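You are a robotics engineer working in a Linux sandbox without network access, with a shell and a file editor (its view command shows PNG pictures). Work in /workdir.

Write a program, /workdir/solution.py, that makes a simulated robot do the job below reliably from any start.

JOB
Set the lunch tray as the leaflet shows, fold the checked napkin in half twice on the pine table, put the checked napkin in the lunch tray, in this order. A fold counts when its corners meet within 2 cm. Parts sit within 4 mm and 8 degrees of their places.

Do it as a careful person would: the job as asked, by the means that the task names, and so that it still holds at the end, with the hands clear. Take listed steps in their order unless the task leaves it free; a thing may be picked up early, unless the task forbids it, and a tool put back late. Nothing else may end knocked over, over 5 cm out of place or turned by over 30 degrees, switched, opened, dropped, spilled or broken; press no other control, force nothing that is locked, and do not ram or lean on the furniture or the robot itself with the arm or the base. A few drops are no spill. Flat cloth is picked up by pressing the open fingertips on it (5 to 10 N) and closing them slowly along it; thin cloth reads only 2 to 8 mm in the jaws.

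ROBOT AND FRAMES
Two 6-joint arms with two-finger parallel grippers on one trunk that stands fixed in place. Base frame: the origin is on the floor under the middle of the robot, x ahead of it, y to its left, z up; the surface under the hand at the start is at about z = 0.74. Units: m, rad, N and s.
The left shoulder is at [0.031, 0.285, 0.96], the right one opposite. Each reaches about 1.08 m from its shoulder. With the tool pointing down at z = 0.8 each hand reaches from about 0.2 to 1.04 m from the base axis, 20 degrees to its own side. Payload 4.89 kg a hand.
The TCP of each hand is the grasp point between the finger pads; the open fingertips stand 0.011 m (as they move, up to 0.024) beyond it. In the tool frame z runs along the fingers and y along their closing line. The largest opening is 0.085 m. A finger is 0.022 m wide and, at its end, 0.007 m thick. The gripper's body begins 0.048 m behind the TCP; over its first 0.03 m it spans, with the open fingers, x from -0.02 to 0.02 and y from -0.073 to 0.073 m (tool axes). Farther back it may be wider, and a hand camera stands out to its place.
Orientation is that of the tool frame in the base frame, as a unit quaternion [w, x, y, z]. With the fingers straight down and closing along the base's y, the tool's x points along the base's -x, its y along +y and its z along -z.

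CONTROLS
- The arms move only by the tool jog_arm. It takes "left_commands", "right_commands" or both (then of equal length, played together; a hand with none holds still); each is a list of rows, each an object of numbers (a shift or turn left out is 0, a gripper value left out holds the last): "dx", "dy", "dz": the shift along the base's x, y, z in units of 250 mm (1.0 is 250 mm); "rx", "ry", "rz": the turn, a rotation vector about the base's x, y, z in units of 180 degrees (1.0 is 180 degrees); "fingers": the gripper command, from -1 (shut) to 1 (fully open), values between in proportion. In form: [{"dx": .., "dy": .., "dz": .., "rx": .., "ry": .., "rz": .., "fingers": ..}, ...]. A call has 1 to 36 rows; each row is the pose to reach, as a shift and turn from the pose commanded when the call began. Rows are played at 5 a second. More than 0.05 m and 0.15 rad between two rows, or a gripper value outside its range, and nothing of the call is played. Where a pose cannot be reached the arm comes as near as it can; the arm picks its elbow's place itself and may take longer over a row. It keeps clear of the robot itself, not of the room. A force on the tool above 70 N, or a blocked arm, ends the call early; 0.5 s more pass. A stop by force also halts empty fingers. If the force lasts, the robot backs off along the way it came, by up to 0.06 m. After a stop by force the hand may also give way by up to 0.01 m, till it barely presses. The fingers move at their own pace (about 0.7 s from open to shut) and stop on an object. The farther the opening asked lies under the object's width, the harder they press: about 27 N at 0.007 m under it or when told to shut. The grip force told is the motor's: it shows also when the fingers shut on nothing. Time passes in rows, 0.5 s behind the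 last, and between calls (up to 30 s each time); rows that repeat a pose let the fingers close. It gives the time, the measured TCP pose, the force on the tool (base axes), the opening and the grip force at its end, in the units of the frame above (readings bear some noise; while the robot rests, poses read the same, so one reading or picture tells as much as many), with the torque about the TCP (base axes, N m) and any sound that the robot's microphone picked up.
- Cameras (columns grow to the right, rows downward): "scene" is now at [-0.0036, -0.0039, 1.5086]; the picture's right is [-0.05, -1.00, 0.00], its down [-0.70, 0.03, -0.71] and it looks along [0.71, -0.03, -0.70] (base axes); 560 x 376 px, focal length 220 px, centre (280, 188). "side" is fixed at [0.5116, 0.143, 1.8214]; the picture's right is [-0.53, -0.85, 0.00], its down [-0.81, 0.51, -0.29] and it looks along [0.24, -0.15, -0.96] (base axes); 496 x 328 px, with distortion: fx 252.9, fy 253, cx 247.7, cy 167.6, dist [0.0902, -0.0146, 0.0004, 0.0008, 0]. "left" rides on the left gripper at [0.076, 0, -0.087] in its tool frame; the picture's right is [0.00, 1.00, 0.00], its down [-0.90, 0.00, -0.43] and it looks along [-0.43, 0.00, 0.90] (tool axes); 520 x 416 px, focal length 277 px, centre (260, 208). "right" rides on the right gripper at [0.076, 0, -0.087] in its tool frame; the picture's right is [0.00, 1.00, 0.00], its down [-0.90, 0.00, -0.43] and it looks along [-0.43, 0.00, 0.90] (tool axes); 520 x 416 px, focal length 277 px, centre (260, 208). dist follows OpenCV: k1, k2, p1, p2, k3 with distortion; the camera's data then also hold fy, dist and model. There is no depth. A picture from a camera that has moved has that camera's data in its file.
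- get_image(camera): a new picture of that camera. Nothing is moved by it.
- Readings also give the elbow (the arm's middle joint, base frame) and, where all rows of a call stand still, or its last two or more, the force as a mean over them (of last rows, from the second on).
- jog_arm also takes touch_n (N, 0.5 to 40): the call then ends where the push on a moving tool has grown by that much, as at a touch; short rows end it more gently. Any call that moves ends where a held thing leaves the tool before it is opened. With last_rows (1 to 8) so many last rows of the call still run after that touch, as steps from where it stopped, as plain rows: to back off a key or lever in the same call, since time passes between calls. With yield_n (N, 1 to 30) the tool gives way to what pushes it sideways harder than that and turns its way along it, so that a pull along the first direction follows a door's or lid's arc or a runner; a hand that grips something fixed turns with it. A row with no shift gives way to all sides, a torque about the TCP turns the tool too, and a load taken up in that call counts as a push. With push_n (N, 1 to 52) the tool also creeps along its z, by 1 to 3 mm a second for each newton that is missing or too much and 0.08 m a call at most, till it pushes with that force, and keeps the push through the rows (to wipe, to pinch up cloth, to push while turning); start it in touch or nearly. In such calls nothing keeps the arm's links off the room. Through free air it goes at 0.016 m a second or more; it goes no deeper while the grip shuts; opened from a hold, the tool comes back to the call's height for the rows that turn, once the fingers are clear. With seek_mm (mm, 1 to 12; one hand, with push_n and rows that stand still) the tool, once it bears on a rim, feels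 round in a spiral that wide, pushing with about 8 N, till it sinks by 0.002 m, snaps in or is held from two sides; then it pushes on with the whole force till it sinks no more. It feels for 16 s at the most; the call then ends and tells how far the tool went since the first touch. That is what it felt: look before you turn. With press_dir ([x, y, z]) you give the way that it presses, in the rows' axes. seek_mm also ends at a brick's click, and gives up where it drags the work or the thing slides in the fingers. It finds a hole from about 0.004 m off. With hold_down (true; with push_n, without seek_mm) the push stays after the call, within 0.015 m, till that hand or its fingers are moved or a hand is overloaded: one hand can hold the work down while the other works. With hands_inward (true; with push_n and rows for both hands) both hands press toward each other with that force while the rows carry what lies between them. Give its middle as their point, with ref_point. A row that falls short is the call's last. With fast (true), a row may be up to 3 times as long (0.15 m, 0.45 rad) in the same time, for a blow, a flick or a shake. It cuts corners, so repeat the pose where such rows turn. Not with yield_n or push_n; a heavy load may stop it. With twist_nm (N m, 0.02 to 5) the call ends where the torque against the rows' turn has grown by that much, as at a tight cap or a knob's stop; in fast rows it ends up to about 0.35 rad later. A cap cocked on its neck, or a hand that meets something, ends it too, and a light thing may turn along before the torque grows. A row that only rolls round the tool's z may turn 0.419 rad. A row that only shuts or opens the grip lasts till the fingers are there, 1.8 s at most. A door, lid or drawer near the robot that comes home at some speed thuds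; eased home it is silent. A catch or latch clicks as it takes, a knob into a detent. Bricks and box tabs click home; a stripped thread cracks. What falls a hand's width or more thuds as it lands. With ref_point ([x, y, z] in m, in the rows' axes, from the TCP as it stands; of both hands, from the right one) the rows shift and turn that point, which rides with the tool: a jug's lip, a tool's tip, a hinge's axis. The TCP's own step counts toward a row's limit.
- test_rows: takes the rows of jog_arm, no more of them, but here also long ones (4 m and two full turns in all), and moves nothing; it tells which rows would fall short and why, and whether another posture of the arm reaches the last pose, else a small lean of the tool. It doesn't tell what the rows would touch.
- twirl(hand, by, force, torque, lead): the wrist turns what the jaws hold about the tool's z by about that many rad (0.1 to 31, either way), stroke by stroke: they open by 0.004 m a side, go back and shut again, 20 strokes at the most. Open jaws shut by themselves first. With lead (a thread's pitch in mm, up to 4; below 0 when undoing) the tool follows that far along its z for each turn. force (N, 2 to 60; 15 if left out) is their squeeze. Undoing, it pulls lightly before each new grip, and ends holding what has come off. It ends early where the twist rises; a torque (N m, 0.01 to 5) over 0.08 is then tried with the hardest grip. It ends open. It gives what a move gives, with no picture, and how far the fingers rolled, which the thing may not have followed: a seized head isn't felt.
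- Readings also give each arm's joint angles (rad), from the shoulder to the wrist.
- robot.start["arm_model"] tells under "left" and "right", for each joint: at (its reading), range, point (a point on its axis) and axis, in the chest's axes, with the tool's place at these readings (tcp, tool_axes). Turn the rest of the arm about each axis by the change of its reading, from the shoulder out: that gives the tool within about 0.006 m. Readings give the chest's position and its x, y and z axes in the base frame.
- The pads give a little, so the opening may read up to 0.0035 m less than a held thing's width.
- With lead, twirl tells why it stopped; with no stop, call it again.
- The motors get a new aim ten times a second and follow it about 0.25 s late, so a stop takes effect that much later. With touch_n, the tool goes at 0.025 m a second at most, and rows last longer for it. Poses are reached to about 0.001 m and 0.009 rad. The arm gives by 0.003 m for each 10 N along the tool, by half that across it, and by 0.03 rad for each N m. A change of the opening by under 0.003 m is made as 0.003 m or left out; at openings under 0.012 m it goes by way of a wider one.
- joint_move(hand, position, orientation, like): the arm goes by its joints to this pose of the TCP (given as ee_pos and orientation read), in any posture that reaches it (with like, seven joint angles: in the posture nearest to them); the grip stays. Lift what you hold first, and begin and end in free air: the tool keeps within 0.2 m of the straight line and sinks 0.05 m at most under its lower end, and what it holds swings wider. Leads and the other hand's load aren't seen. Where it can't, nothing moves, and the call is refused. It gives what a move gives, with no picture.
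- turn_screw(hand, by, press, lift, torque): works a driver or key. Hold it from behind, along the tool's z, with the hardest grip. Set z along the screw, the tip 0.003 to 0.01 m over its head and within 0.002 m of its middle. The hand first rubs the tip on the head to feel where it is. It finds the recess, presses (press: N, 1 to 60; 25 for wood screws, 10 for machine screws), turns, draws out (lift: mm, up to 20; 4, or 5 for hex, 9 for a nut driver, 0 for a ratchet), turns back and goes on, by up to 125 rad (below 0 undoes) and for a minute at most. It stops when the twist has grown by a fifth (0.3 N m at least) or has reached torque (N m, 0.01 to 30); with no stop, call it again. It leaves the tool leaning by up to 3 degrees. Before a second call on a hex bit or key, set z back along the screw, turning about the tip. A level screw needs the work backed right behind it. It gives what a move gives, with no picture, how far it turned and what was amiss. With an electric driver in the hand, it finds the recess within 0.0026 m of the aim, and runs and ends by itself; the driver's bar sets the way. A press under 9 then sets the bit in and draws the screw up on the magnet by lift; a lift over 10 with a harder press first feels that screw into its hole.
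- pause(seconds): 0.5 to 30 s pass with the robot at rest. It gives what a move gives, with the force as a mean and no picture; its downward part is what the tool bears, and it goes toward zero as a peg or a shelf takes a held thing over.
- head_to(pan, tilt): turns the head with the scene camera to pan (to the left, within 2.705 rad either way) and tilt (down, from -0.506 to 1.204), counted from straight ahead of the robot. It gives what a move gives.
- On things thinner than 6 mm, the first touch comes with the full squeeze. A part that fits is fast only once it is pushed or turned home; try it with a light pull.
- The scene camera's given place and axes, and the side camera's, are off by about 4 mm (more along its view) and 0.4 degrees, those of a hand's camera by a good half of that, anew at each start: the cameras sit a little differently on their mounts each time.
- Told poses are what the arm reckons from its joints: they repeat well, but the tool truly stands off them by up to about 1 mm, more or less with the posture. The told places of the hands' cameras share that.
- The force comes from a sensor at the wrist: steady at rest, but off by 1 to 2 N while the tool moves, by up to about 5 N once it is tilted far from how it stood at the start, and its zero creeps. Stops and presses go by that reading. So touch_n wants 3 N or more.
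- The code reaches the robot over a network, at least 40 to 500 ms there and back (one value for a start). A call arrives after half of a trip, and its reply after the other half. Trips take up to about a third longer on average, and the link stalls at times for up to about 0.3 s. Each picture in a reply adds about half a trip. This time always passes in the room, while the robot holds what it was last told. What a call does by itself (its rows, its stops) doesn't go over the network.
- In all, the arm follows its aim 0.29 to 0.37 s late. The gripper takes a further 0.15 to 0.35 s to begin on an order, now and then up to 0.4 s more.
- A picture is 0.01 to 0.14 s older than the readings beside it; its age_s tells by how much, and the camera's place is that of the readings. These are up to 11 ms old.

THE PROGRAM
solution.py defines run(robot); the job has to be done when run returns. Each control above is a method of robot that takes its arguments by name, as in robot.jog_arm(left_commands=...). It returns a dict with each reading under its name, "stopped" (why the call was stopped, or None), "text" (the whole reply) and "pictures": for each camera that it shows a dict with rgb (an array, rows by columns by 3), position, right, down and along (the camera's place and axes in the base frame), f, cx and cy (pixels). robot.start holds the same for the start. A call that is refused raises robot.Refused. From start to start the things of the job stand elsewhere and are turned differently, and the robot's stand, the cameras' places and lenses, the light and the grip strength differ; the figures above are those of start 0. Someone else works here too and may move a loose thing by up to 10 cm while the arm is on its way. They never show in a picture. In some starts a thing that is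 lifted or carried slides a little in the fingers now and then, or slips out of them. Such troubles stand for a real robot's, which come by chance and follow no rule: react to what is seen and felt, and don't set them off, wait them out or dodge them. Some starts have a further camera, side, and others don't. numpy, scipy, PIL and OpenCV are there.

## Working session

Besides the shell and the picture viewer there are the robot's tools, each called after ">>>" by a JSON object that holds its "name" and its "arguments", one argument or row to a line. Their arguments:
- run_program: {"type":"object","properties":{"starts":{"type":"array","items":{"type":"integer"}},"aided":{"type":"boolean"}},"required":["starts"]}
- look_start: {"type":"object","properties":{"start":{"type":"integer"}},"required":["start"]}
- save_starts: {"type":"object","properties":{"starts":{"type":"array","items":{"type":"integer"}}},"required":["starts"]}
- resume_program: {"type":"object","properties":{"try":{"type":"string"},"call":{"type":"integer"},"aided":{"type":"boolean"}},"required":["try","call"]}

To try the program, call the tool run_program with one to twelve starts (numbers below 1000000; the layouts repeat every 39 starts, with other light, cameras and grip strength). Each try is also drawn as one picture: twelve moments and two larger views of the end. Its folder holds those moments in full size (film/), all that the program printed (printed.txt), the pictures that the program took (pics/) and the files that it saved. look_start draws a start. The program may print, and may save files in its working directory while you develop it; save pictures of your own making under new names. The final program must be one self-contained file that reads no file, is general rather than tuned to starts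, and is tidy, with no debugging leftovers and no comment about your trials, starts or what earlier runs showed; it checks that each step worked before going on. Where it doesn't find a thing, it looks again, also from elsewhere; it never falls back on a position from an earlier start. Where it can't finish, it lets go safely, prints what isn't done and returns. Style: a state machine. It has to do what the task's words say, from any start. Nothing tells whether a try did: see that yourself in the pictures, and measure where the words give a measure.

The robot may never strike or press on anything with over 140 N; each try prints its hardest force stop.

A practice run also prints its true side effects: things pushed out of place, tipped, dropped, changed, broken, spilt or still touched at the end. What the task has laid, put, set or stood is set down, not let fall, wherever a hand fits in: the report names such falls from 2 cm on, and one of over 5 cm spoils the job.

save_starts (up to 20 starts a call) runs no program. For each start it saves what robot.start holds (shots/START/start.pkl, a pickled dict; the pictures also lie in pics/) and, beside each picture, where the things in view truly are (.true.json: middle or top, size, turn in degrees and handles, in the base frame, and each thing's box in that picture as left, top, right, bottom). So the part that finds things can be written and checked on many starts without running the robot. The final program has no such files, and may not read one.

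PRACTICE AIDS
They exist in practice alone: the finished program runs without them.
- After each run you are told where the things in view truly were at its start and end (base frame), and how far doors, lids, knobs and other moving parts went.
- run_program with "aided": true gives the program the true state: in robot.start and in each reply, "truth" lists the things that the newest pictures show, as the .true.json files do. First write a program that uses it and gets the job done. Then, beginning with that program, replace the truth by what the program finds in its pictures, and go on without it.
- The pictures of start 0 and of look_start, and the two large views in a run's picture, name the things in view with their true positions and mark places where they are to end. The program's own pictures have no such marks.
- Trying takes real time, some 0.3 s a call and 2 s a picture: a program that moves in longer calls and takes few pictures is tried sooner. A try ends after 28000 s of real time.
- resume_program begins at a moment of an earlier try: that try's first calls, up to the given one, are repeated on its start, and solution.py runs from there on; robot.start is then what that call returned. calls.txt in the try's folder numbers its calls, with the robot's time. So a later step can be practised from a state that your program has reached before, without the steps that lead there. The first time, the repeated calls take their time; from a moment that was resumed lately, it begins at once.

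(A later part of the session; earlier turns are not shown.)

```bash
cd /workdir && cat src/d_job.py
```

```text
# --------------------------------------------------------------------- job

class State(Enum):
    SURVEY = auto()
    NEXT_PART = auto()
    FIND_PART = auto()
    SHIFT_PART = auto()
    RAISE_PART = auto()
    PICK_PART = auto()
    SEAT_PART = auto()
    PUT_BACK = auto()
    CHECK_PART = auto()
    CHECK_TRAY = auto()
    FIND_NAPKIN = auto()
    DRAW_NAPKIN = auto()
    FIRST_FOLD = auto()
    SECOND_FOLD = auto()
    TURN_NAPKIN = auto()
    CARRY_NAPKIN = auto()
    CHECK_NAPKIN = auto()
    DONE = auto()


RIGHT = ("right",)
PAD = np.array([0, 0, 0.012])           # the point between the pads that lies on a held part's axis
RAISING_TILT = -0.42                    # the tilt of the hand that takes a fallen part
LEFT_PARKED = np.array([0.45, 0.52, 1.08, np.pi, 0, 0])
VANTAGES = ((0.62, -0.25), (0.82, -0.42), (0.62, 0.02), (0.8, -0.12), (0.55, -0.5), (0.68, 0.2))
PINCH_HALF = NAPKIN_SIDE / 2 - 0.013    # half the spacing of the hands on the flat napkin
GRIP_HALF = 0.057                       # on the folded one, with the wrists just clear of each other
APPROACH_HALF = 0.08                    # and while one hand comes up to the other
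MIDLINE_SKEW = 0.016                    # the napkin is not cut quite square
OVERHANG = 0.015                        # how far the once folded napkin is laid over the table's edge
LEAN = 0.7                              # the lean of the fingers that take it there


class Job:
    """The state machine: each state is a method that returns the next state."""

    def __init__(self, robot):
        self.robot = robot
        self.arms = Arms(robot)
        self.visits = Counter()
        self.pine = {}                  # the table's colour in each hand's camera
        self.mount = {hand: np.zeros(6) for hand in HANDS}      # and that camera's error on its mount
        self.edge = None                # x of the table's near edge
        self.tray = None
        self.feet = {}                  # where each part was last seen standing
        self.seated = []
        self.tray_checked = False
        self.part = None                # the part in work
        self.fallen = None              # where it lies and the heading of its top, if it has fallen over
        self.pick_pose = None           # where it was picked up, while it is held
        self.foot_in_view = None        # and where its foot then lay in the camera's frame
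        self.seat_pose = None
        self.sheet = None               # the napkin as last seen
        self.seen_twice = False         # whether the look before showed it in the same place
        self.expected = None            # where to look for it next
        self.folds = 0
        self.napkin_turned = self.napkin_placed = False

    def run(self):
        state = State.SURVEY
        while state is not State.DONE:
            self.visits[state, self.part] += 1
            if self.visits[state, self.part] > 12:
                raise Unfinished(f"the step {state.name} keeps failing")
            state = getattr(self, state.name.lower())()

    def undone(self):
        steps = [f"stand the {part.name} in its pocket" for part in self.empty_pockets()]
        steps += ["fold the napkin twice"] * (self.folds != 2)
        return steps + ["put the napkin in the tray"] * (not self.napkin_placed)

    def give_up(self):
        """Set down whatever the hands hold and lift them clear."""
        if self.pick_pose is not None:
            self.put_back()
        hands = [hand for hand in HANDS if self.arms.reading[hand + "_grip_force"] > 3]
        if hands:
            inward = self.edge + 0.12 - np.mean([self.arms.aim[hand][0] for hand in hands])
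            if inward > 0:
                self.arms.nudge(hands, inward * X + 0.05 * Z, step=0.015)
            drop = min(self.arms.aim[hand][2] for hand in hands) - TABLE - 0.035
            self.arms.nudge(hands, -max(drop, 0) * Z, step=0.005, touch_n=5)
            self.arms.fingers(hands, max(map(self.arms.gap, hands)) + 0.02)
        for hand in HANDS:
            self.arms.nudge((hand,), max(TABLE + 0.22 - self.arms.aim[hand][2], 0) * Z, step=0.02)

    # ---- looking

    def look(self, hand="right"):
        picture = self.robot.get_image(camera=hand)["pictures"][hand]
        if hand not in self.pine:
            self.pine[hand] = pine_colour(picture)
        return View(picture, self.arms.gap(hand), self.pine[hand], self.mount[hand])

    def look_from(self, pose):
        self.travel(pose, FULL_GAP)
        return self.look()

    def travel(self, goal, gap=None, hand="right", height=0.185):
        """Take a hand to a pose, above all that stands on the table."""
        start = self.arms.aim[hand]
        way = self.skirting_leaflet(*(shifted(pose, max(TABLE + height - pose[2], 0) * Z) for pose in (start, goal)))
        middle = len(way) // 2
        way[middle - 1:middle + 1] = within_reach(hand, *way[middle - 1:middle + 1])
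        arrived = self.arms.move({hand: [pose for pose in way if spare_reach(hand, pose) > 0.003] + [goal]}, gap)
        if not self.arms.reading["stopped"] and np.abs(self.arms.aim[hand] - goal).max() > 0.1:
            raise Unfinished(f"the {hand} arm cannot follow its way")
        return arrived

    def skirting_leaflet(self, start, goal):
        """A way between two poses that keeps out of the room behind the tray."""
        way = [start, goal]
        if self.tray is not None and max(start[1], goal[1]) > self.tray.centre[1] - TRAY_HALF[1]:
            way[1:1] = [shifted(pose, min(self.tray.centre[0] + 0.105 - pose[0], 0) * X) for pose in way]
        return way

    def empty_pockets(self):
        return [part for part in PARTS if part not in self.seated]

    def obstacles(self):
        """All the parts but the one in work, as (foot, radius, height)."""
        return [(foot, part.radius, part.height) for part, foot in self.feet.items() if part != self.part]

    def find_tray(self, poses):
        """Look for the tray from these poses, then from one vantage after another; gives the view."""
        for pose in poses + [camera_over(point, 0.5) for point in VANTAGES]:
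            view = self.look_from(pose)
            tray = search_tray(view, self.empty_pockets())
            if tray is not None:
                self.tray = tray
                self.feet.update({part: tray.point(part.pocket, TRAY_FLOOR) for part in self.seated})
                return view
        raise Unfinished("the lunch tray was not found")

    def update_tray(self):
        return self.find_tray([sighting(self.tray.point((0.03, 0)), 0.42)])

    def vacant(self, views, grid):
        """The cells of the grid that lie on the table or the tray, apart from the seated parts."""
        allowed = table_region(views, grid)
        for part in self.seated:
            allowed &= np.linalg.norm(grid.xy - self.feet[part][:2], axis=2) > part.radius + 0.01
        return allowed

    def locate_parts(self, views, parts):
        """Note where these parts stand, on the table or in the tray; gives those that do not show."""
        grid = Grid((0.4, -0.72), (1.2, 0.45), 0.002)
        allowed = self.vacant(views, grid)
        for part in parts:
            self.feet.pop(part, None)
            foot = search_part(views, part, grid, self.tray, allowed)
            if foot is not None:
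                self.feet[part] = foot
        return [part for part in parts if part not in self.feet]

    # ---- setting the tray

    def survey(self):
        """Find the tray, calibrate the camera on it, and find the table's edge and the parts."""
        self.arms.move({"left": [LEFT_PARKED]}, FULL_GAP)
        views = [self.find_tray([camera_over((0.52, -0.25), 0.5, np.pi, 0)])]
        for offset, height, roll, tilt in (((-0.2, -0.04), 0.34, np.pi, 0), ((-0.08, -0.1), 0.36, 1.5, 0.45),
                                           ((-0.16, -0.04), 0.42, 0.25, 0.45), ((-0.02, -0.2), 0.42, 0.25, 0.45)):
            views.append(self.look_from(camera_over(self.tray.point(offset), height, roll, tilt)))
        self.mount["right"], self.tray = calibrate(views, self.tray)
        self.edge, missing = near_edge(views), self.locate_parts(views, PARTS)
        for point in VANTAGES:
            if missing or self.edge is None:
                views.append(self.look_from(camera_over(point, 0.42)))
                self.edge, missing = self.edge or near_edge(views), self.locate_parts(views, missing)
        if self.edge is None:
            raise Unfinished("the table's edge was not found")
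        return State.NEXT_PART

    def next_part(self):
        self.part = next(iter(self.empty_pockets()), None)
        if self.part is not None:
            return State.PICK_PART if self.part in self.feet else State.FIND_PART
        if not self.tray_checked:
            return State.CHECK_TRAY
        return State.DONE if self.napkin_placed else State.FIND_NAPKIN

    def find_part(self):
        """Look for the part in work, upright or fallen, from one vantage after another."""
        def fallen_near(point, reach, view):
            grid = Grid.around(point, reach, 0.002)
            for part in self.seated:
                view.hide(part, self.feet[part])
            return search_fallen(view, self.part, grid, self.tray, self.vacant([view], grid))

        last = self.feet.get(self.part, self.arms.aim["right"])
        views = []
        for point in (last[:2] - [0.06, 0], *VANTAGES):
            views.append(self.look_from(camera_over(point, 0.4)))
            self.fallen = fallen_near(point, 0.22, views[-1])
            if self.fallen:
                self.fallen = fallen_near(self.fallen[0], 0.12, self.look_from(sighting(self.fallen[0], 0.3)))
            if self.fallen:
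                print(f"The {self.part.name} has fallen over.")
                raised, slid = (self.visits[state, self.part] for state in (State.RAISE_PART, State.SHIFT_PART))
                roomy = self.raising_grasp(self.fallen[0])[1] > 0
                return State.SHIFT_PART if raised - slid > (0 if roomy else -2) else State.RAISE_PART
            if not self.locate_parts(views, [self.part]):
                return State.PICK_PART
        raise Unfinished(f"the {self.part.name} was not found")

    def rating(self, pose, gap, room=0.02):
        """How good a pose is for holding a part: within reach, and with up to `room` round the hand."""
        return min(clearance([pose], gap, self.obstacles()), room) + 10 * min(lifting_reach(pose) - 0.01, 0)

    def raising_grasp(self, place):
        """The pose that takes the fallen part across its side, if it lay here, and the room and reach to spare."""
        part, direction = self.part, self.fallen[1]
        point = place + (part.waist - part.height / 2) * heading(direction) + max(part.radius, 0.019) * Z
        grasps = [within_turn("right", pose_with(PAD, point, direction + skew, RAISING_TILT))
                  for skew in (0, 0.06, -0.06, 0.12, -0.12)]
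        grasp = max(grasps, key=lambda pose: min(spare_reach("right", pose), 0.004))
        room = clearance([grasp], 2 * part.radius + 0.02, self.obstacles() + self.tray.posts())
        return grasp, min(room + 0.004, spare_reach("right", grasp))

    def shift_part(self):
        """Straddle the top of the fallen part with the fingertips and slide it to where it can be gripped."""
        part, (place, direction) = self.part, self.fallen
        axis = place + np.linspace(-0.5, 0.5, 7)[:, None] * (part.height - part.radius) * heading(direction)

        def merit(shift):
            swept = np.vstack(np.linspace(axis, axis + shift, 7)[1:])
            passage = min(np.linalg.norm((swept - foot)[:, :2], axis=1).min() - radius - part.radius
                          for foot, radius, _ in self.obstacles() + self.tray.posts())
            room = min(self.raising_grasp(place + shift)[1], swept[-7:, 0].min() - self.edge - 0.04, 0.012)
            return room + 3 * min(passage, 0) - 0.03 * np.linalg.norm(shift)

        shift = max((length * way for length in (0.02, 0.04, 0.06, 0.09, 0.12) for way in circle(16)), key=merit)
        top = place + (part.waist - part.height / 2) * heading(direction) + (2 * part.radius + 0.008) * Z
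        poses = [within_turn("right", pose_with(FINGERTIP, top, direction + side, tilt, lean))
                 for side in (0, np.pi) for tilt in np.linspace(-0.6, 0.6, 7) for lean in np.linspace(-0.3, 0.3, 5)]
        gap = 2 * part.radius - 0.015
        start = max(poses, key=lambda pose: self.rating(pose, gap, 0.01) - np.abs(pose[4:]) @ [0.004, 0.012])
        self.travel(shifted(start, 0.025 * Z), gap)
        self.arms.nudge(RIGHT, -0.05 * Z, step=0.0025, touch_n=4)
        start = self.arms.aim["right"]
        self.slide({"right": list(np.linspace(start, shifted(start, shift), int(np.linalg.norm(shift) / 0.005) + 2))})
        self.feet[part] = place + shift
        return State.FIND_PART

    def standing_pose(self, gap):
        """The pose that stands the fallen part on the roomiest spot along the table's edge.

        The hand lies nearly level: its wrist has to be beyond the edge and its fingers turned away from the forearm.
        """
        poses = [pose_with(PAD, at_height((self.edge + 0.06, y), self.part.waist), yaw, RAISING_TILT + np.pi / 2)
                 for y in self.tray.centre[1] + np.arange(-0.3, 0.11, 0.025) for yaw in np.arange(0, 0.76, 0.25)]
        for pose in sorted(poses, key=lambda pose: -min(self.rating(pose, 0, 0.06), self.rating(pose, gap, 0.06))):
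            if (pose[3] > wrist_of("right", pose)[1] + 0.3
                    and self.arms.can_reach("right", [shifted(pose, rise * Z) for rise in (0.18, -0.025)])):
                return pose
        raise Unfinished(f"there is no spot to stand the {self.part.name} on")

    def raise_part(self):
        """Grip the fallen part across its side, turn it upright and stand it on the table."""
        width = 2 * self.part.radius
        grasp, stand = self.raising_grasp(self.fallen[0])[0], self.standing_pose(width + 0.02)
        self.travel(shifted(grasp, 0.05 * Z), width + 0.02)
        if self.arms.move({"right": [grasp]}, step=0.008, touch_n=6):
            self.arms.fingers(RIGHT, 0.0)
        if self.holds(width):
            self.travel(shifted(stand, 0.015 * Z), height=0.21)
        if not self.holds(width):
            self.arms.fingers(RIGHT, width + 0.02)
            return self.lost_part()
        self.lower_part(0.028)
        self.release_part()
        self.feet[self.part] = at_height(stand[:3] + axes_of(stand) @ PAD, 0)
        return State.PICK_PART

    def hold_pose(self, foot, tilt, gap):
        """The pose that holds the upright part at this place with most room round the hand."""
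        plane = wrist_of("right", camera_over(foot, 0.15))[1]
        poses = [pose_with(PAD, foot + self.part.grip[0] * Z, plane + roll, tilt) for roll in np.arange(0.2, 2.8, 0.1)]
        return max(poses, key=lambda pose: self.rating(pose, gap) - 0.003 * pose[3])

    def pick_part(self):
        """Hover over the part, look, go down round it, look again and grip."""
        part, foot = self.part, self.feet[self.part]
        opening = 2 * part.radius + 0.022 if part.colour != "green" else part.grip[1] + 0.024
        for tilt in (0.45, 0.55, 0.65, 0.75):
            grasp = self.hold_pose(foot, tilt, opening)
            self.seat_pose = self.hold_pose(self.tray.point(part.pocket, TRAY_FLOOR), tilt, part.grip[1] + 0.009)
            if min(lifting_reach(grasp), lifting_reach(self.seat_pose)) > 0.008:
                break
        drop = (part.height - part.grip[0] + 0.028) * Z
        self.travel(shifted(grasp, drop), opening)
        view = self.look()
        seen = sighted_foot(view, part, foot)
        if seen is None:
            seen = search_part([view], part, Grid.around(foot, 0.13, 0.0015), self.tray)
            self.feet[part] = foot if seen is None else seen
            return State.FIND_PART if seen is None else State.PICK_PART
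        self.feet[part] = seen
        if np.linalg.norm(seen - self.tray.point(part.pocket, TRAY_FLOOR)) < 0.004:
            self.seated.append(part)
            return State.NEXT_PART
        grasp = shifted(grasp, seen - foot)
        arrived = self.arms.move({"right": [shifted(grasp, drop - 0.005 * Z), grasp]}, step=0.008, touch_n=6)
        view = self.look()
        seen = sighted_foot(view, part, seen)
        if not arrived or seen is None:
            self.arms.nudge(RIGHT, 0.08 * Z, step=0.02)
            return State.FIND_PART
        self.arms.fingers(RIGHT, 0.0)
        if not self.holds_part():
            self.arms.fingers(RIGHT, opening)
            return State.FIND_PART
        self.pick_pose, self.foot_in_view = grasp, (seen - view.origin) @ view.axes
        return State.SEAT_PART

    def holds(self, width):
        return abs(self.arms.gap("right") - width) < 0.005

    def holds_part(self):
        return self.holds(self.part.grip[1])

    def held_foot(self, view):
        """Where the held part's foot is: as gripped, and centred by the fingers."""
        expected = view.origin + view.axes @ self.foot_in_view
        foot, _, agreeing = measure_part(view, self.part, expected)
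        across = view.axes[:, 0]
        return expected + across * ((foot - expected) @ across if agreeing > 0.25 else 0)

    def carry(self, goal):
        """Take the held part to a pose, low over the table, and round rather than over what is in the way."""
        start, obstacles = self.arms.aim["right"], self.obstacles()
        known = np.array([start[:2], goal[:2]] + [foot[:2] for foot, _, _ in obstacles])
        turnings = Grid(known.min(axis=0), known.max(axis=0) + 0.001, 0.04).xy.reshape(-1, 2)
        turnings = sorted([start[:2], *turnings], key=lambda xy: np.linalg.norm(known[:2] - xy, axis=1).sum())

        def ways(height):
            level = TABLE + height + self.part.grip[0] + 0.011
            first, last = (np.r_[pose[:2], level, pose[3:]] for pose in (start, goal))
            for turning in turnings:
                for turned in (0.5, 0, 1):
                    middle = np.r_[turning, (first + turned * (last - first))[2:]]
                    yield self.skirting_leaflet(first, middle) + self.skirting_leaflet(middle, last)[1:]

        def free(way, height):
            poses = np.vstack([np.linspace(a, b, int(np.abs((b - a) * [1, 1, 1, 0.1, 0.1, 0.1]).max() / 0.012) + 2)
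                               for a, b in zip(way, way[1:])])
            return (all(foot[2] + tall + 0.012 < TABLE + height
                        or np.linalg.norm(poses[:, :2] - foot[:2], axis=1).min() > radius + self.part.radius + 0.015
                        for foot, radius, tall in obstacles)
                    and clearance(poses, self.part.grip[1], obstacles) > 0.012
                    and min(spare_reach("right", pose) for pose in poses[::3]) > 0.002)

        way = next((way for height in (0.043, 0.075, 0.095, 0.16) for way in ways(height) if free(way, height)),
                   next(ways(0.16)))
        return self.arms.move({"right": way}, step=0.025)

    def lower_part(self, depth):
        """Lower the held part till it bears on something."""
        self.arms.nudge(RIGHT, -depth * Z, step=0.0017, touch_n=4)

    def release_part(self):
        self.pick_pose = None
        self.arms.fingers(RIGHT, self.arms.gap("right") + 0.009)
        self.arms.nudge(RIGHT, (self.part.height - self.part.grip[0] + 0.03) * Z, step=0.015)

    def seat_part(self):
        """Carry the part to just before its pocket, sight both, and lower it in."""
        part = self.part
        self.carry(shifted(self.seat_pose, -0.055 * heading(self.seat_pose[3])))
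        if not self.holds_part():
            return self.lost_part()
        view = self.look()
        foot = self.held_foot(view)
        for other, place in {**self.feet, part: foot}.items():
            view.hide(other, place)
        tray, agreeing = self.tray.fitted(view, self.empty_pockets())
        if agreeing < 0.6:
            return State.PUT_BACK
        self.tray = tray
        mouth = tray.point(part.pocket, TRAY_TOP)
        shift = mouth + 0.014 * Z - foot
        self.arms.move({"right": [shifted(self.arms.aim["right"], shift * [1, 1, k]) for k in (0, 1)]}, step=0.025)
        if not self.holds_part():
            return self.lost_part()
        level = shifted(self.arms.aim["right"], mouth - self.held_foot(self.look()))
        rise = 0.011
        for offset in np.vstack([np.zeros(3), 0.0015 * circle(6), 0.003 * circle(12)]):
            self.arms.move({"right": [shifted(level, offset + rise * Z)]}, step=0.003)
            self.lower_part(rise + 0.027)
            rise = self.arms.aim["right"][2] - level[2] + 0.004
            if not self.holds_part():
                return self.lost_part()
            if rise < -0.002:
                self.release_part()
                return State.CHECK_PART
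            self.arms.nudge(RIGHT, 0.004 * Z)
        return State.PUT_BACK

    def lost_part(self):
        """The part has slipped out: look for it where the hand is."""
        print(f"The {self.part.name} is not in the hand; looking for it.")
        self.pick_pose, self.feet[self.part] = None, at_height(self.arms.aim["right"], 0)
        self.arms.nudge(RIGHT, 0.05 * Z, step=0.015)
        return State.FIND_PART

    def put_back(self):
        """Stand the part where it was picked up and look for the tray anew."""
        self.carry(self.pick_pose)
        self.arms.move({"right": [shifted(self.pick_pose, 0.015 * Z)]}, step=0.015)
        if not self.holds_part():
            return self.lost_part()
        self.lower_part(0.022)
        self.release_part()
        self.update_tray()
        return State.PICK_PART

    def in_pocket(self, view, part, within):
        place = self.tray.point(part.pocket, TRAY_FLOOR)
        foot, swell, agreeing = measure_part(view, part, place)
        return agreeing > 0.35 and np.linalg.norm(foot - place) < within and abs(swell) < 0.09 * part.rim[1]

    def check_part(self):
        """See that the part stands on the floor of its pocket."""
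        self.feet[self.part] = self.tray.point(self.part.pocket, TRAY_FLOOR)
        if not self.in_pocket(self.look(), self.part, 0.0035):
            return State.FIND_PART
        self.seated.append(self.part)
        return State.NEXT_PART

    def check_tray(self):
        """See that all the parts are still in their pockets."""
        view = self.update_tray()
        self.seated = [part for part in PARTS if self.in_pocket(view, part, 0.006)]
        self.tray_checked = True
        return State.NEXT_PART
```

```bash
cd /workdir && cat src/b_see.py
```

```text
# ------------------------------------------------------------------ vision

CONVINCING = {"red": 0.5, "white": 0.58, "clear": 0.38, "green": 0.48, "black": 0.48, "fallen": 0.4}


def ramp(values, low, high):
    """0 at `low`, 1 at `high`, in proportion between them."""
    return np.clip((values - low) / (high - low), 0, 1).astype(np.float32)


def pine_colour(picture):
    """The colour of the table top, against which all other colours are judged."""
    rgb = cv2.blur(picture["rgb"].astype(np.float32), (3, 3)) + 4
    red, green, blue = rgb.transpose(2, 0, 1)
    wood = (green > 0.68 * red) & (green < 0.92 * red) & (blue < 0.75 * green) & (red > 70)
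    return np.median(rgb[wood] if wood.sum() > 2000 else rgb.reshape(-1, 3), axis=0)


class Grid:
    """A level raster; rows run along x and columns along y."""

    def __init__(self, low, high, step):
        self.step = step
        self.xy = np.stack(np.meshgrid(np.arange(low[0], high[0], step),
                                       np.arange(low[1], high[1], step), indexing="ij"), axis=-1)

    @classmethod
    def around(cls, point, reach, step):
        return cls(np.subtract(point[:2], reach), np.add(point[:2], reach), step)

    def points(self, height):
        return np.dstack([self.xy, np.full(self.xy.shape[:2], TABLE + height)])

    def peak(self, score):
        index = np.unravel_index(np.argmax(score), score.shape)
        return at_height(self.xy[index], 0), float(score[index])

    def polar(self, radius):
        """Distance and direction of each cell of a kernel that covers this radius."""
        reach = int(radius / self.step) + 1
        x, y = np.mgrid[-reach:reach + 1, -reach:reach + 1] * self.step
        return np.hypot(x, y), np.arctan2(y, x)


def correlate(image, kernel):
    return cv2.filter2D(image.astype(np.float32), -1, kernel.astype(np.float32),
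                        borderType=cv2.BORDER_CONSTANT)


class View:
    """A hand camera's picture, with the hand itself masked out."""

    def __init__(self, picture, gap, pine, mount):
        self.picture = picture
        self.rgb = ((picture["rgb"].astype(np.float32) + 4) / pine).astype(np.float32)
        self.centre = np.array([picture["cx"], picture["cy"]]) - 0.5
        self.free = self.clear_of_hand(gap)
        self.remount(mount)

    def remount(self, mount):
        """Correct the told place of the camera by a shift and a turn on its mount."""
        axes = np.column_stack([self.picture[key] for key in ("right", "down", "along")])
        self.origin = self.picture["position"] + axes @ mount[:3]
        self.axes = axes @ Rotation.from_rotvec(mount[3:]).as_matrix()

    def clear_of_hand(self, gap):
        free = np.ones(self.rgb.shape[:2], np.uint8)
        tip = 0.0255 - 1.75 * gap ** 2
        for side in (1, -1):
            def section(z, inner, outer, half):
                return [(x, side * y, z) for x in (-half, half) for y in (inner, outer)]
            heel = section(tip - 0.034, gap / 2 - 0.001, gap / 2 + 0.014, 0.013)
            pad = section(tip + 0.001, gap / 2 - 0.001, gap / 2 + 0.008, 0.012) + heel
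            link = section(-0.055, 0.01 + gap / 5, 0.05 + gap / 3, 0.021) + heel
            palm = section(-0.05, 0, 0.07, 0.022) + section(-0.075, 0, 0.07, 0.027)
            for corners in (pad, link, palm):
                pixels = self.pixels((np.array(corners) - CAMERA_AT) @ CAMERA_AXES)
                cv2.fillConvexPoly(free, cv2.convexHull(pixels.round().astype(np.int32)), 0)
        return cv2.erode(free, np.ones((3, 3), np.uint8)).astype(np.float32)

    def hide(self, part, foot):
        """Leave out what a part with its foot at this point covers."""
        ring = (part.radius + 0.001) * circle(16) + foot
        outline = self.project(np.vstack([ring, ring + part.height * Z]))
        cv2.fillConvexPoly(self.free, cv2.convexHull(outline.clip(-3000, 3000).astype(np.int32)), 0)

    def pixels(self, local):
        return self.centre + self.picture["f"] * local[..., :2] / np.maximum(local[..., 2:], 1e-3)

    def project(self, points):
        return self.pixels((points - self.origin) @ self.axes)

    def unproject(self, pixels, height):
        rays = np.concatenate([(pixels - self.centre) / self.picture["f"],
                               np.ones(pixels.shape[:-1] + (1,))], axis=-1) @ self.axes.T
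        return self.origin + rays * (TABLE + height - self.origin[2]) / rays[..., 2:]

    def sample(self, points):
        """The colours at a 2-d array of points, and whether each point is in sight."""
        where = self.project(points).astype(np.float32)
        rgb = cv2.remap(self.rgb, where, None, cv2.INTER_CUBIC, borderMode=cv2.BORDER_REPLICATE)
        seen = cv2.remap(self.free, where, None, cv2.INTER_NEAREST, borderValue=0)
        return np.maximum(rgb, 0.02), seen

    def trace(self, points, normals, reach, dark_line=False):
        """How far along its normal the edge at each point lies, and how clear it is."""
        offsets = np.linspace(-reach, reach, 41)
        lines = points[:, None] + offsets[:, None] * normals[:, None]
        rgb, seen = self.sample(lines)
        per_pixel = 41 / np.linalg.norm(self.project(lines[:, -1]) - self.project(lines[:, 0]), axis=1)
        rgb = cv2.GaussianBlur(np.sqrt(rgb), (0, 1), 0.6 * float(np.median(per_pixel)))
        slope = np.gradient(rgb, axis=1) * per_pixel[:, None, None]
        if dark_line:
            strength = np.gradient(slope[..., 0], axis=1) * per_pixel[:, None]
        else:
            strength = np.linalg.norm(slope, axis=2)
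        best = np.argmax((strength * np.exp(-0.5 * (offsets / reach) ** 2))[:, 1:-1], axis=1) + 1
        before, peak, after = (strength[np.arange(len(best)), best + k] for k in (-1, 0, 1))
        fine = np.clip(0.5 * (before - after) / np.minimum(before - 2 * peak + after, -1e-9), -1, 1)
        return offsets[best] + fine * reach / 20, ramp(peak, 0.012, 0.05) * seen.min(axis=1)


def likeness(rgb, colour):
    """How well each pixel fits the named colour, from 0 to 1."""
    red, green, blue = np.moveaxis(np.log(rgb), -1, 0)
    redness, yellowness = red - green + 0.2, green - blue + 0.36
    grey = ramp(np.abs(redness), 0.12, 0.07) * ramp(np.abs(yellowness), 0.17, 0.09)
    return {
        "red": lambda: ramp(redness, 0.2, 0.35) * ramp(yellowness, 0.18, 0.11),
        "white": lambda: grey * ramp(green, -0.2, 0.05),
        "pale": lambda: ramp(green, 0.0, 0.2),
        "black": lambda: grey * ramp(green, -0.1, -0.5),
        "green": lambda: ramp(redness, 0.08, -0.03) * ramp(yellowness, 0.15, 0.3),
        "gold": lambda: ramp(redness, -0.08, 0.0) * ramp(yellowness, 0.2, 0.4),
        "pine": lambda: ramp(yellowness, 0.14, 0.22) * ramp(np.abs(redness - 0.19), 0.09, 0.05),
        "walnut": lambda: ramp(redness, 0.19, 0.25) * ramp(yellowness, 0.08, 0.14) * ramp(green, -0.1, -0.3),
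    }[colour]()


def slopes(image):
    """The image's gradient as complex numbers; squared, they do not tell which side is the brighter."""
    along_x, along_y = np.gradient(cv2.GaussianBlur(image, (0, 0), 0.7), axis=(0, 1))
    return along_x + 1j * along_y


def edge_field(rgb, seen):
    """For each cell, how clear an edge is there (0 to 1), at twice the angle of its normal."""
    squares = slopes(np.sqrt(rgb)) ** 2
    return squares.sum(axis=2) * seen / (np.abs(squares).sum(axis=2) + 0.03 ** 2)


def outline_evidence(edges, outline):
    """For each cell, the share of an outline round it, given as an edge field, that shows."""
    shown = correlate(edges.real, outline.real) + correlate(edges.imag, outline.imag)
    return np.maximum(shown, 0) / np.abs(outline).sum()


def dark_lines(rgb, faintest=0.1):
    depth = cv2.morphologyEx(np.log(rgb[..., 0]), cv2.MORPH_BLACKHAT, np.ones((5, 5), np.uint8))
    return ramp(depth, faintest, faintest + 0.25)


def veil(rgb):
    """1 where wood seems to show through glass, a little greyer than round about; below 0 on other things."""
    red, _, blue = np.moveaxis(np.log(cv2.GaussianBlur(rgb, (0, 0), 0.8)), -1, 0)
    warmth = (128 + 100 * (red - blue)).clip(0, 255)
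    greyer = cv2.medianBlur(warmth.astype(np.uint8), 55) - warmth
    return ramp(greyer, 2, 8) - 2 * np.max([ramp(greyer, 35, 50), likeness(rgb, "green"), likeness(rgb, "red")], axis=0)


def share(image, patch):
    """For each cell, the mean of the image over this patch round it."""
    return np.maximum(correlate(image, patch / patch.sum()), 0)


class Tray:
    """Where the tray lies."""

    def __init__(self, centre, yaw):
        self.centre, self.yaw = at_height(centre, 0), yaw

    def point(self, local, height=0.0):
        return self.centre + turn(Z, self.yaw) @ [local[0], local[1], height]

    def local(self, points):
        return (points[..., :2] - self.centre[:2]) @ turn(Z, self.yaw)[:2, :2]

    def ground(self, points, part):
        """The heights on which this part would rest at these points."""
        local, overlap = self.local(points), part.radius / 2
        outside = (np.abs(local) - TRAY_HALF).max(axis=-1)
        on_block = (local[..., 0] > TRAY_INNER[0] - overlap) | (local[..., 1] < TRAY_INNER[1] + overlap)
        in_pocket = np.any([np.linalg.norm(local - (x, y), axis=-1) < radius - part.radius + 0.004
                            for x, y, radius in (other.pocket for other in PARTS) if radius > part.radius], axis=0)
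        return np.select([outside > overlap, in_pocket, on_block, outside > -0.008 - overlap],
                         [0, TRAY_FLOOR, TRAY_TOP, TRAY_WALL], TRAY_FLOOR)

    def posts(self):
        """The walls and the edges of the blocks as rows of upright (foot, radius, height) things."""
        (far, left), (inner_x, inner_y) = TRAY_HALF - 0.004, np.add(TRAY_INNER, (0.004, -0.004))
        corners = [(inner_x, left), (inner_x, inner_y), (-far, inner_y), (-far, left),
                   (far, left), (far, -left), (-far, -left), (-far, inner_y)]
        return [(self.point(local), 0.004, TRAY_TOP)
                for ends in zip(corners, corners[1:]) for local in np.linspace(*ends, 24)]

    def outline(self, empty):
        """Points and outward normals of the top edges: the outer sides first, then the inner ones."""
        (far, left), (inner_x, inner_y) = TRAY_HALF, TRAY_INNER
        points, normals = [], []
        for start, end, normal in (((far, -left), (far, left), X), ((-far, -left), (far, -left), -Y),
                                   ((inner_x, inner_y), (inner_x, left), -X),
                                   ((-far, inner_y), (inner_x, inner_y), Y)):
            points.append(np.linspace([*start, 0], [*end, 0], 32)[2:-2])
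            normals.append(np.tile(normal, (28, 1)))
        for part in empty:
            points.append(np.array([*part.pocket[:2], 0]) + part.pocket[2] * circle(40))
            normals.append(-circle(40))
        rotation = turn(Z, self.yaw)
        return np.vstack(points) @ rotation.T + self.centre + TRAY_TOP * Z, np.vstack(normals) @ rotation.T

    def trace(self, view, empty, reach):
        """The outline with its offsets in this view; outer edges count only where their wall is hidden."""
        points, normals = self.outline(empty)
        offsets, clear = view.trace(points, normals, reach)
        clear[:56] *= (((view.origin - points) * normals).sum(axis=1) < 0)[:56]
        return points, normals, offsets, clear

    def fitted(self, view, empty, reaches=(0.006, 0.003, 0.002)):
        """The tray that fits the edges in this view best, and the share of them that agree."""
        tray, agreeing = self, 0.0
        for reach in reaches:
            points, normals, offsets, clear = tray.trace(view, empty, reach)
            if clear.sum() < 25:
                return self, 0.0
            lever = np.cross(points - tray.centre, normals)[:, 2]
            step, residual = robust_solve(np.column_stack([normals[:, :2], lever]), offsets, reach / 5, clear)
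            tray = Tray(tray.centre[:2] + step[:2], tray.yaw + step[2])
            agreeing = clear[np.abs(residual) < 0.0007].sum() / clear.sum()
        return tray, agreeing


def rough_tray(view, grid):
    """Where in the grid the tray's dark wood stands out best from the table, and how well."""
    rgb, seen = view.sample(grid.points(TRAY_TOP))
    wood = (likeness(rgb, "walnut") - likeness(rgb, "pine")) * seen
    distance, angle = grid.polar(0.22)
    found = []
    for yaw in np.arange(-0.4, 0.41, 0.05):
        beyond = np.maximum(np.abs(distance * np.cos(angle - yaw)) - TRAY_HALF[0],
                            np.abs(distance * np.sin(angle - yaw)) - TRAY_HALF[1])
        inside, outside = (beyond < 0) & (beyond > -0.025), (beyond > 0) & (beyond < 0.025)
        centre, score = grid.peak(correlate(wood, inside / inside.sum() - outside / outside.sum()))
        found.append((Tray(centre, yaw), score))
    return max(found, key=lambda candidate: candidate[1])


def search_tray(view, empty):
    """Find the tray anywhere on the table; None if it does not show."""
    tray, score = rough_tray(view, Grid((0.35, -0.75), (1.25, 0.45), 0.003))
    tray, agreeing = tray.fitted(view, empty, (0.012, 0.008, 0.005, 0.003))
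    return tray if score > 0.5 and agreeing > 0.35 else None


def calibrate(views, tray):
    """The camera's error on its mount that makes all views of the empty tray agree, and the tray."""
    def misfit(values):
        points, normals = Tray(values[6:8], values[8]).outline(PARTS)
        for view in views:
            view.remount(values[:6])
        return np.concatenate([((view.unproject(pixels, TRAY_TOP) - points) * normals).sum(axis=1)
                               for view, (pixels, _) in zip(views, marks)])

    def cost(values, weights):
        return np.r_[misfit(values) * weights / 0.003, values[:3] / 0.002, values[3:6] / 0.004]

    guess = np.r_[np.zeros(6), tray.centre[:2], tray.yaw]
    starts = [rough_tray(view, Grid.around(tray.centre, 0.22, 0.003))[0] for view in views]
    for least in (0.25, 0.4, 0.5):
        marks = []
        for view, start in zip(views, starts):
            fit, agreeing = start.fitted(view, PARTS, (0.01, 0.006, 0.003))
            points, normals, offsets, clear = fit.trace(view, PARTS, 0.003)
            marks.append((view.project(points + offsets[:, None] * normals), clear * (agreeing > least)))
        for width in (0.005, 0.002, 0.001, 0.001):
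            weights = np.concatenate([clear for _, clear in marks]) / (1 + (misfit(guess) / width) ** 2)
            guess = least_squares(cost, guess, args=(weights,), x_scale=0.001).x
        misfit(guess)
        starts = [Tray(guess[6:8], guess[8])] * len(views)
    return guess[:6], starts[0]


def part_evidence(view, part, grid, foot):
    """For each cell, how much it looks as if the part stood there, and how well that shows."""
    height, radius = part.rim
    rgb, seen = view.sample(grid.points(foot + height))
    distance, angle = grid.polar(radius + 0.008)
    ring, disc = np.exp(-0.5 * ((distance - radius) / 0.0012) ** 2), distance < 0.8 * radius
    in_sight = share(seen, ring)
    rim = outline_evidence(edge_field(rgb, seen), ring * np.exp(2j * angle)) / np.maximum(in_sight, 0.6)
    if part.colour == "clear":
        colour = share(dark_lines(rgb) * seen, np.abs(distance - radius) < 0.0012) / np.maximum(in_sight, 0.6)
    elif part.colour == "green":
        cap = share(likeness(rgb, "gold") * seen, disc)
        rgb, seen = view.sample(grid.points(foot + 0.08))
        colour = cap * ramp(share(likeness(rgb, "green") * seen, distance < 0.021), 0.03, 0.25)
    else:
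        match = likeness(rgb, part.colour) * seen
        around = (distance > radius + 0.003) & (distance < radius + 0.008)
        colour = share(match, disc) * ramp(share(match, around), 0.8, 0.3)
    return np.sqrt(rim * colour), ramp(in_sight, 0.5, 0.9)


def search_part(views, part, grid, tray, allowed=True):
    """The foot of the upright part by all these views together; None if it does not show."""
    ground = tray.ground(grid.xy, part)
    best, found = CONVINCING[part.colour], None
    for level in np.unique(ground):
        evidence = [part_evidence(view, part, grid, level) for view in views]
        score = sum(score * sight for score, sight in evidence) / (sum(sight for _, sight in evidence) + 0.2)
        place, top = grid.peak(score * (allowed & (ground == level)))
        if top > best:
            best, found = top, at_height(place, level)
    return found


def fallen_evidence(view, part, grid, level):
    """For one heading of its top after another, how much each cell looks like the middle of the fallen part."""
    ends, radii, colours = zip(*part.bands)
    rgb, seen = view.sample(grid.points(level + part.radius))
    edges, veiled = edge_field(rgb, seen), veil(rgb) * seen
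    rgb, seen = view.sample(grid.points(level + 1.8 * part.radius))
    matches = {colour: likeness(rgb, colour) * seen for colour in colours if colour}
    distance, angle = grid.polar(part.height / 2 + 0.02)
    for direction in np.radians(np.arange(0, 360, 5)):
        along, across = part.height / 2 + distance * np.cos(angle - direction), distance * np.sin(angle - direction)
        inside = np.interp(along, ends, radii) - np.abs(across)
        depth = np.minimum(inside, np.minimum(along, part.height - along))
        fits = [share(matches[colour], (inside > 0.005) & (along > start) & (along < end))
                for start, end, colour in zip((0, *ends), ends, colours) if colour]
        if part.colour == "clear":
            fits = [np.maximum(share(veiled, depth > 0.002) - share(veiled, np.abs(depth + 0.007) < 0.005), 0)]
        outline = slopes(ramp(depth, -grid.step / 2, grid.step / 2)) ** 2
        yield direction, np.sqrt(outline_evidence(edges, outline) * np.prod(fits, axis=0) ** (1 / len(fits)))


def mouth_evidence(view, part, place, direction):
    """How much this end of the fallen glass looks like its mouth: a dark rim, and sides less dark than at the foot."""
    dark = dark_lines(view.rgb, 0.03) * view.free
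    along, across, middle = heading(direction), heading(direction + np.pi / 2), place + part.radius * Z
    centres = Grid.around(middle + part.height / 2 * along, 0.007, 0.001).points(middle[2] - TABLE).reshape(-1, 1, 3)
    rims = centres + part.rim[1] * circle(48)[:, :2] @ [across, Z]
    sides = middle + np.r_[0:0.03:0.002][:, None, None] * along + 0.001 * np.r_[-34:-16, 17:35][:, None] * across
    rims, sides = (cv2.remap(dark, view.project(points).astype(np.float32), None, cv2.INTER_LINEAR).mean(axis=1)
                   for points in (rims, sides))
    return rims.max() - 3 * sides.mean()


def search_fallen(view, part, grid, tray, allowed):
    """The point under the middle of the part and the heading of its top, if it looks fallen rather than upright."""
    ground = tray.ground(grid.xy, part)
    upright = sum(part_evidence(view, part, grid, level)[0] * (ground == level) for level in np.unique(ground))
    upright = cv2.dilate(upright, np.ones((31, 31)))
    best, found = CONVINCING["fallen"], None
    for level in np.unique(ground):
        for direction, score in fallen_evidence(view, part, grid, level):
            place, top = grid.peak(score * (allowed & (ground == level) & (score > 0.88 * upright)))
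            if top > best:
                best, found = top, (at_height(place, level), direction)
    if found and part.colour == "clear":
        place, direction = found
        return place, max((direction, direction + np.pi), key=lambda end: mouth_evidence(view, part, place, end))
    return found


def measure_part(view, part, foot):
    """Fit the part's rim near `foot` (a point under it): the foot, the error of size, the share that fits."""
    height, radius = part.rim
    foot, swell, agreeing = np.array(foot), 0.0, 0.0
    normals = circle(72)
    shown = np.ones(72)
    if height < part.height:            # a dome: towards the camera its body hides the outline
        towards = (view.origin - foot) * [1, 1, 0]
        shown = normals @ towards < 0.45 * np.linalg.norm(towards)
    for reach in (0.005, 0.003, 0.002):
        points = foot + height * Z + (radius + swell) * normals
        offsets, clear = view.trace(points, normals, reach, dark_line=part.colour == "clear")
        clear = clear * shown
        if clear.sum() < 10:
            return foot, swell, 0.0
        step, residual = robust_solve(np.column_stack([normals[:, :2], np.ones(72)]), offsets, reach / 6, clear)
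        foot[:2] += step[:2]
        swell += step[2]
        agreeing = clear[np.abs(residual) < 0.0005].sum() / shown.sum()
    return foot, swell, agreeing


def sighted_foot(view, part, foot):
    """The part's foot as measured near `foot`; None if its rim does not show there."""
    foot, swell, agreeing = measure_part(view, part, foot)
    return foot if agreeing > 0.45 and abs(swell) < 0.0012 else None


def table_region(views, grid):
    """The cells of the grid that lie on the pine table."""
    wood = np.zeros(grid.xy.shape[:2], bool)
    for view in views:
        rgb, seen = view.sample(grid.points(0))
        wood |= np.maximum(likeness(rgb, "pine"), likeness(rgb, "walnut")) * seen > 0.5
    wood = cv2.morphologyEx(wood.astype(np.uint8), cv2.MORPH_OPEN, np.ones((5, 5), np.uint8))
    region = np.zeros_like(wood)
    patches = cv2.findContours(wood, cv2.RETR_EXTERNAL, cv2.CHAIN_APPROX_SIMPLE)[0]
    if patches:
        cv2.fillConvexPoly(region, cv2.convexHull(max(patches, key=cv2.contourArea)), 1)
    return region > 0


def near_edge(views):
    """The x of the table's near edge, by the views from above the table; None if it does not show."""
    grid = Grid((0.3, -0.6), (0.85, 0.5), 0.001)
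    found = []
    for view in views:
        rgb, seen = view.sample(grid.points(0))
        wood = cv2.blur(likeness(rgb, "pine") * seen, (1, 3))
        step = correlate(wood - (1 - wood) * seen, np.r_[-np.ones(15), 0, np.ones(15)][:, None] / 30)
        edge = grid.xy[step.argmax(axis=0), 0, 0][step.max(axis=0) > 0.85]
        found += list(edge[edge < view.origin[0] - 0.02])
    return float(np.median(found)) + grid.step if len(found) >= 50 else None


def cloth_mask(view, grid):
    """The cells of a millimetre grid that show checked cloth, and those in sight."""
    rgb, seen = view.sample(grid.points(0.002))
    red, green, blue = np.moveaxis(np.log(cv2.blur(rgb, (3, 3))), -1, 0)
    undyed = (green - blue < -0.2) & (seen > 0)
    checks = cv2.morphologyEx((undyed & (red - green > 0.06)).astype(np.uint8), cv2.MORPH_OPEN, np.ones((5, 5)))
    near_checks = cv2.dilate(checks, cv2.getStructuringElement(cv2.MORPH_ELLIPSE, (45, 45))) > 0
    cloth = (undyed & near_checks & ((red - green > -0.02) | (green > -0.25))).astype(np.uint8)
    for operation in (cv2.MORPH_CLOSE, cv2.MORPH_OPEN):
        cloth = cv2.morphologyEx(cloth, operation, np.ones((5, 5)))
    return cloth, seen


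def napkin_outline(view, edge):
    """Points round as much of the checked napkin as lies beyond the table's edge; None if it does not show."""
    grid = Grid((edge + 0.003, -0.45), (edge + 0.65, 0.75), 0.001)
    patches = cv2.findContours(cloth_mask(view, grid)[0], cv2.RETR_EXTERNAL, cv2.CHAIN_APPROX_NONE)[0]
    largest = max(patches, key=cv2.contourArea, default=None)
    if largest is None or cv2.contourArea(largest) < 4000:
        return None
    return grid.points(0)[largest[:, 0, 1], largest[:, 0, 0]]


class Sheet:
    """The napkin's outline, taken as a four-cornered sheet."""

    def __init__(self, outline):
        flat = (1000 * outline[:, :2]).astype(np.float32)
        box = cv2.minAreaRect(flat)
        yaw = (np.radians(box[2]) + np.pi / 4) % (np.pi / 2) - np.pi / 4
        corners = []
        for diagonal in (heading(yaw + np.pi * k / 4) for k in (3, 5, 7, 1)):
            out = outline @ diagonal
            tip = outline[out > out.max() - 0.008].mean(axis=0)
            corners.append(tip + (0.5 * (out.max() - tip @ diagonal) + 0.003) * diagonal)
        self.corners = near_left, near_right, far_right, far_left = np.array(corners)
        self.centre = self.corners.mean(axis=0)
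        self.near, self.far = (near_left + near_right) / 2, (far_left + far_right) / 2
        self.yaw = np.arctan2(*(self.far - self.near)[1::-1])
        self.length = np.linalg.norm(self.far - self.near)
        self.width = np.linalg.norm(near_left + far_left - near_right - far_right) / 2
        self.filled = cv2.contourArea(flat) / (box[1][0] * box[1][1])

    def folds(self):
        """How often the napkin is folded in half, judged by its size; None if it fits no neat fold."""
        for count, (length, width) in enumerate(np.array([(1, 1), (1, 0.5), (0.5, 0.5)]) * NAPKIN_SIDE):
            if -0.07 < self.length - length < 0.02 and abs(self.width - width) < 0.02 and self.filled > 0.82:
                return count
        return None

    def still_there(self, view, margin):
        """Whether the cloth still covers its place, but for this margin, as far as the view shows it."""
        grid = Grid.around(self.centre, 0.25, 0.001)
        rgb, seen = view.sample(grid.points(0.002))
        place = np.zeros(seen.shape, np.uint8)
        cv2.fillConvexPoly(place, ((self.corners[:, :2] - grid.xy[0, 0]) / grid.step)[:, ::-1].astype(np.int32), 1)
        inner = cv2.distanceTransform(place, cv2.DIST_L2, 3) * grid.step > margin
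        return (likeness(cv2.blur(rgb, (5, 5)), "pine") * seen)[inner].sum() < 300


def far_end(outline):
    """The middle of the far end of a strip that runs away from the robot."""
    end = outline[outline[:, 0] > outline[:, 0].max() - 0.05]
    middle = (end[:, 1].min() + end[:, 1].max()) / 2
    aside = np.abs(end[:, 1] - middle)
    x = np.median(end[aside < 0.06, 0])
    sides = end[(aside > 0.06) & (end[:, 0] < x - 0.008), 1]
    return at_height((x, (np.median(sides[sides < middle]) + np.median(sides[sides > middle])) / 2), 0)
```

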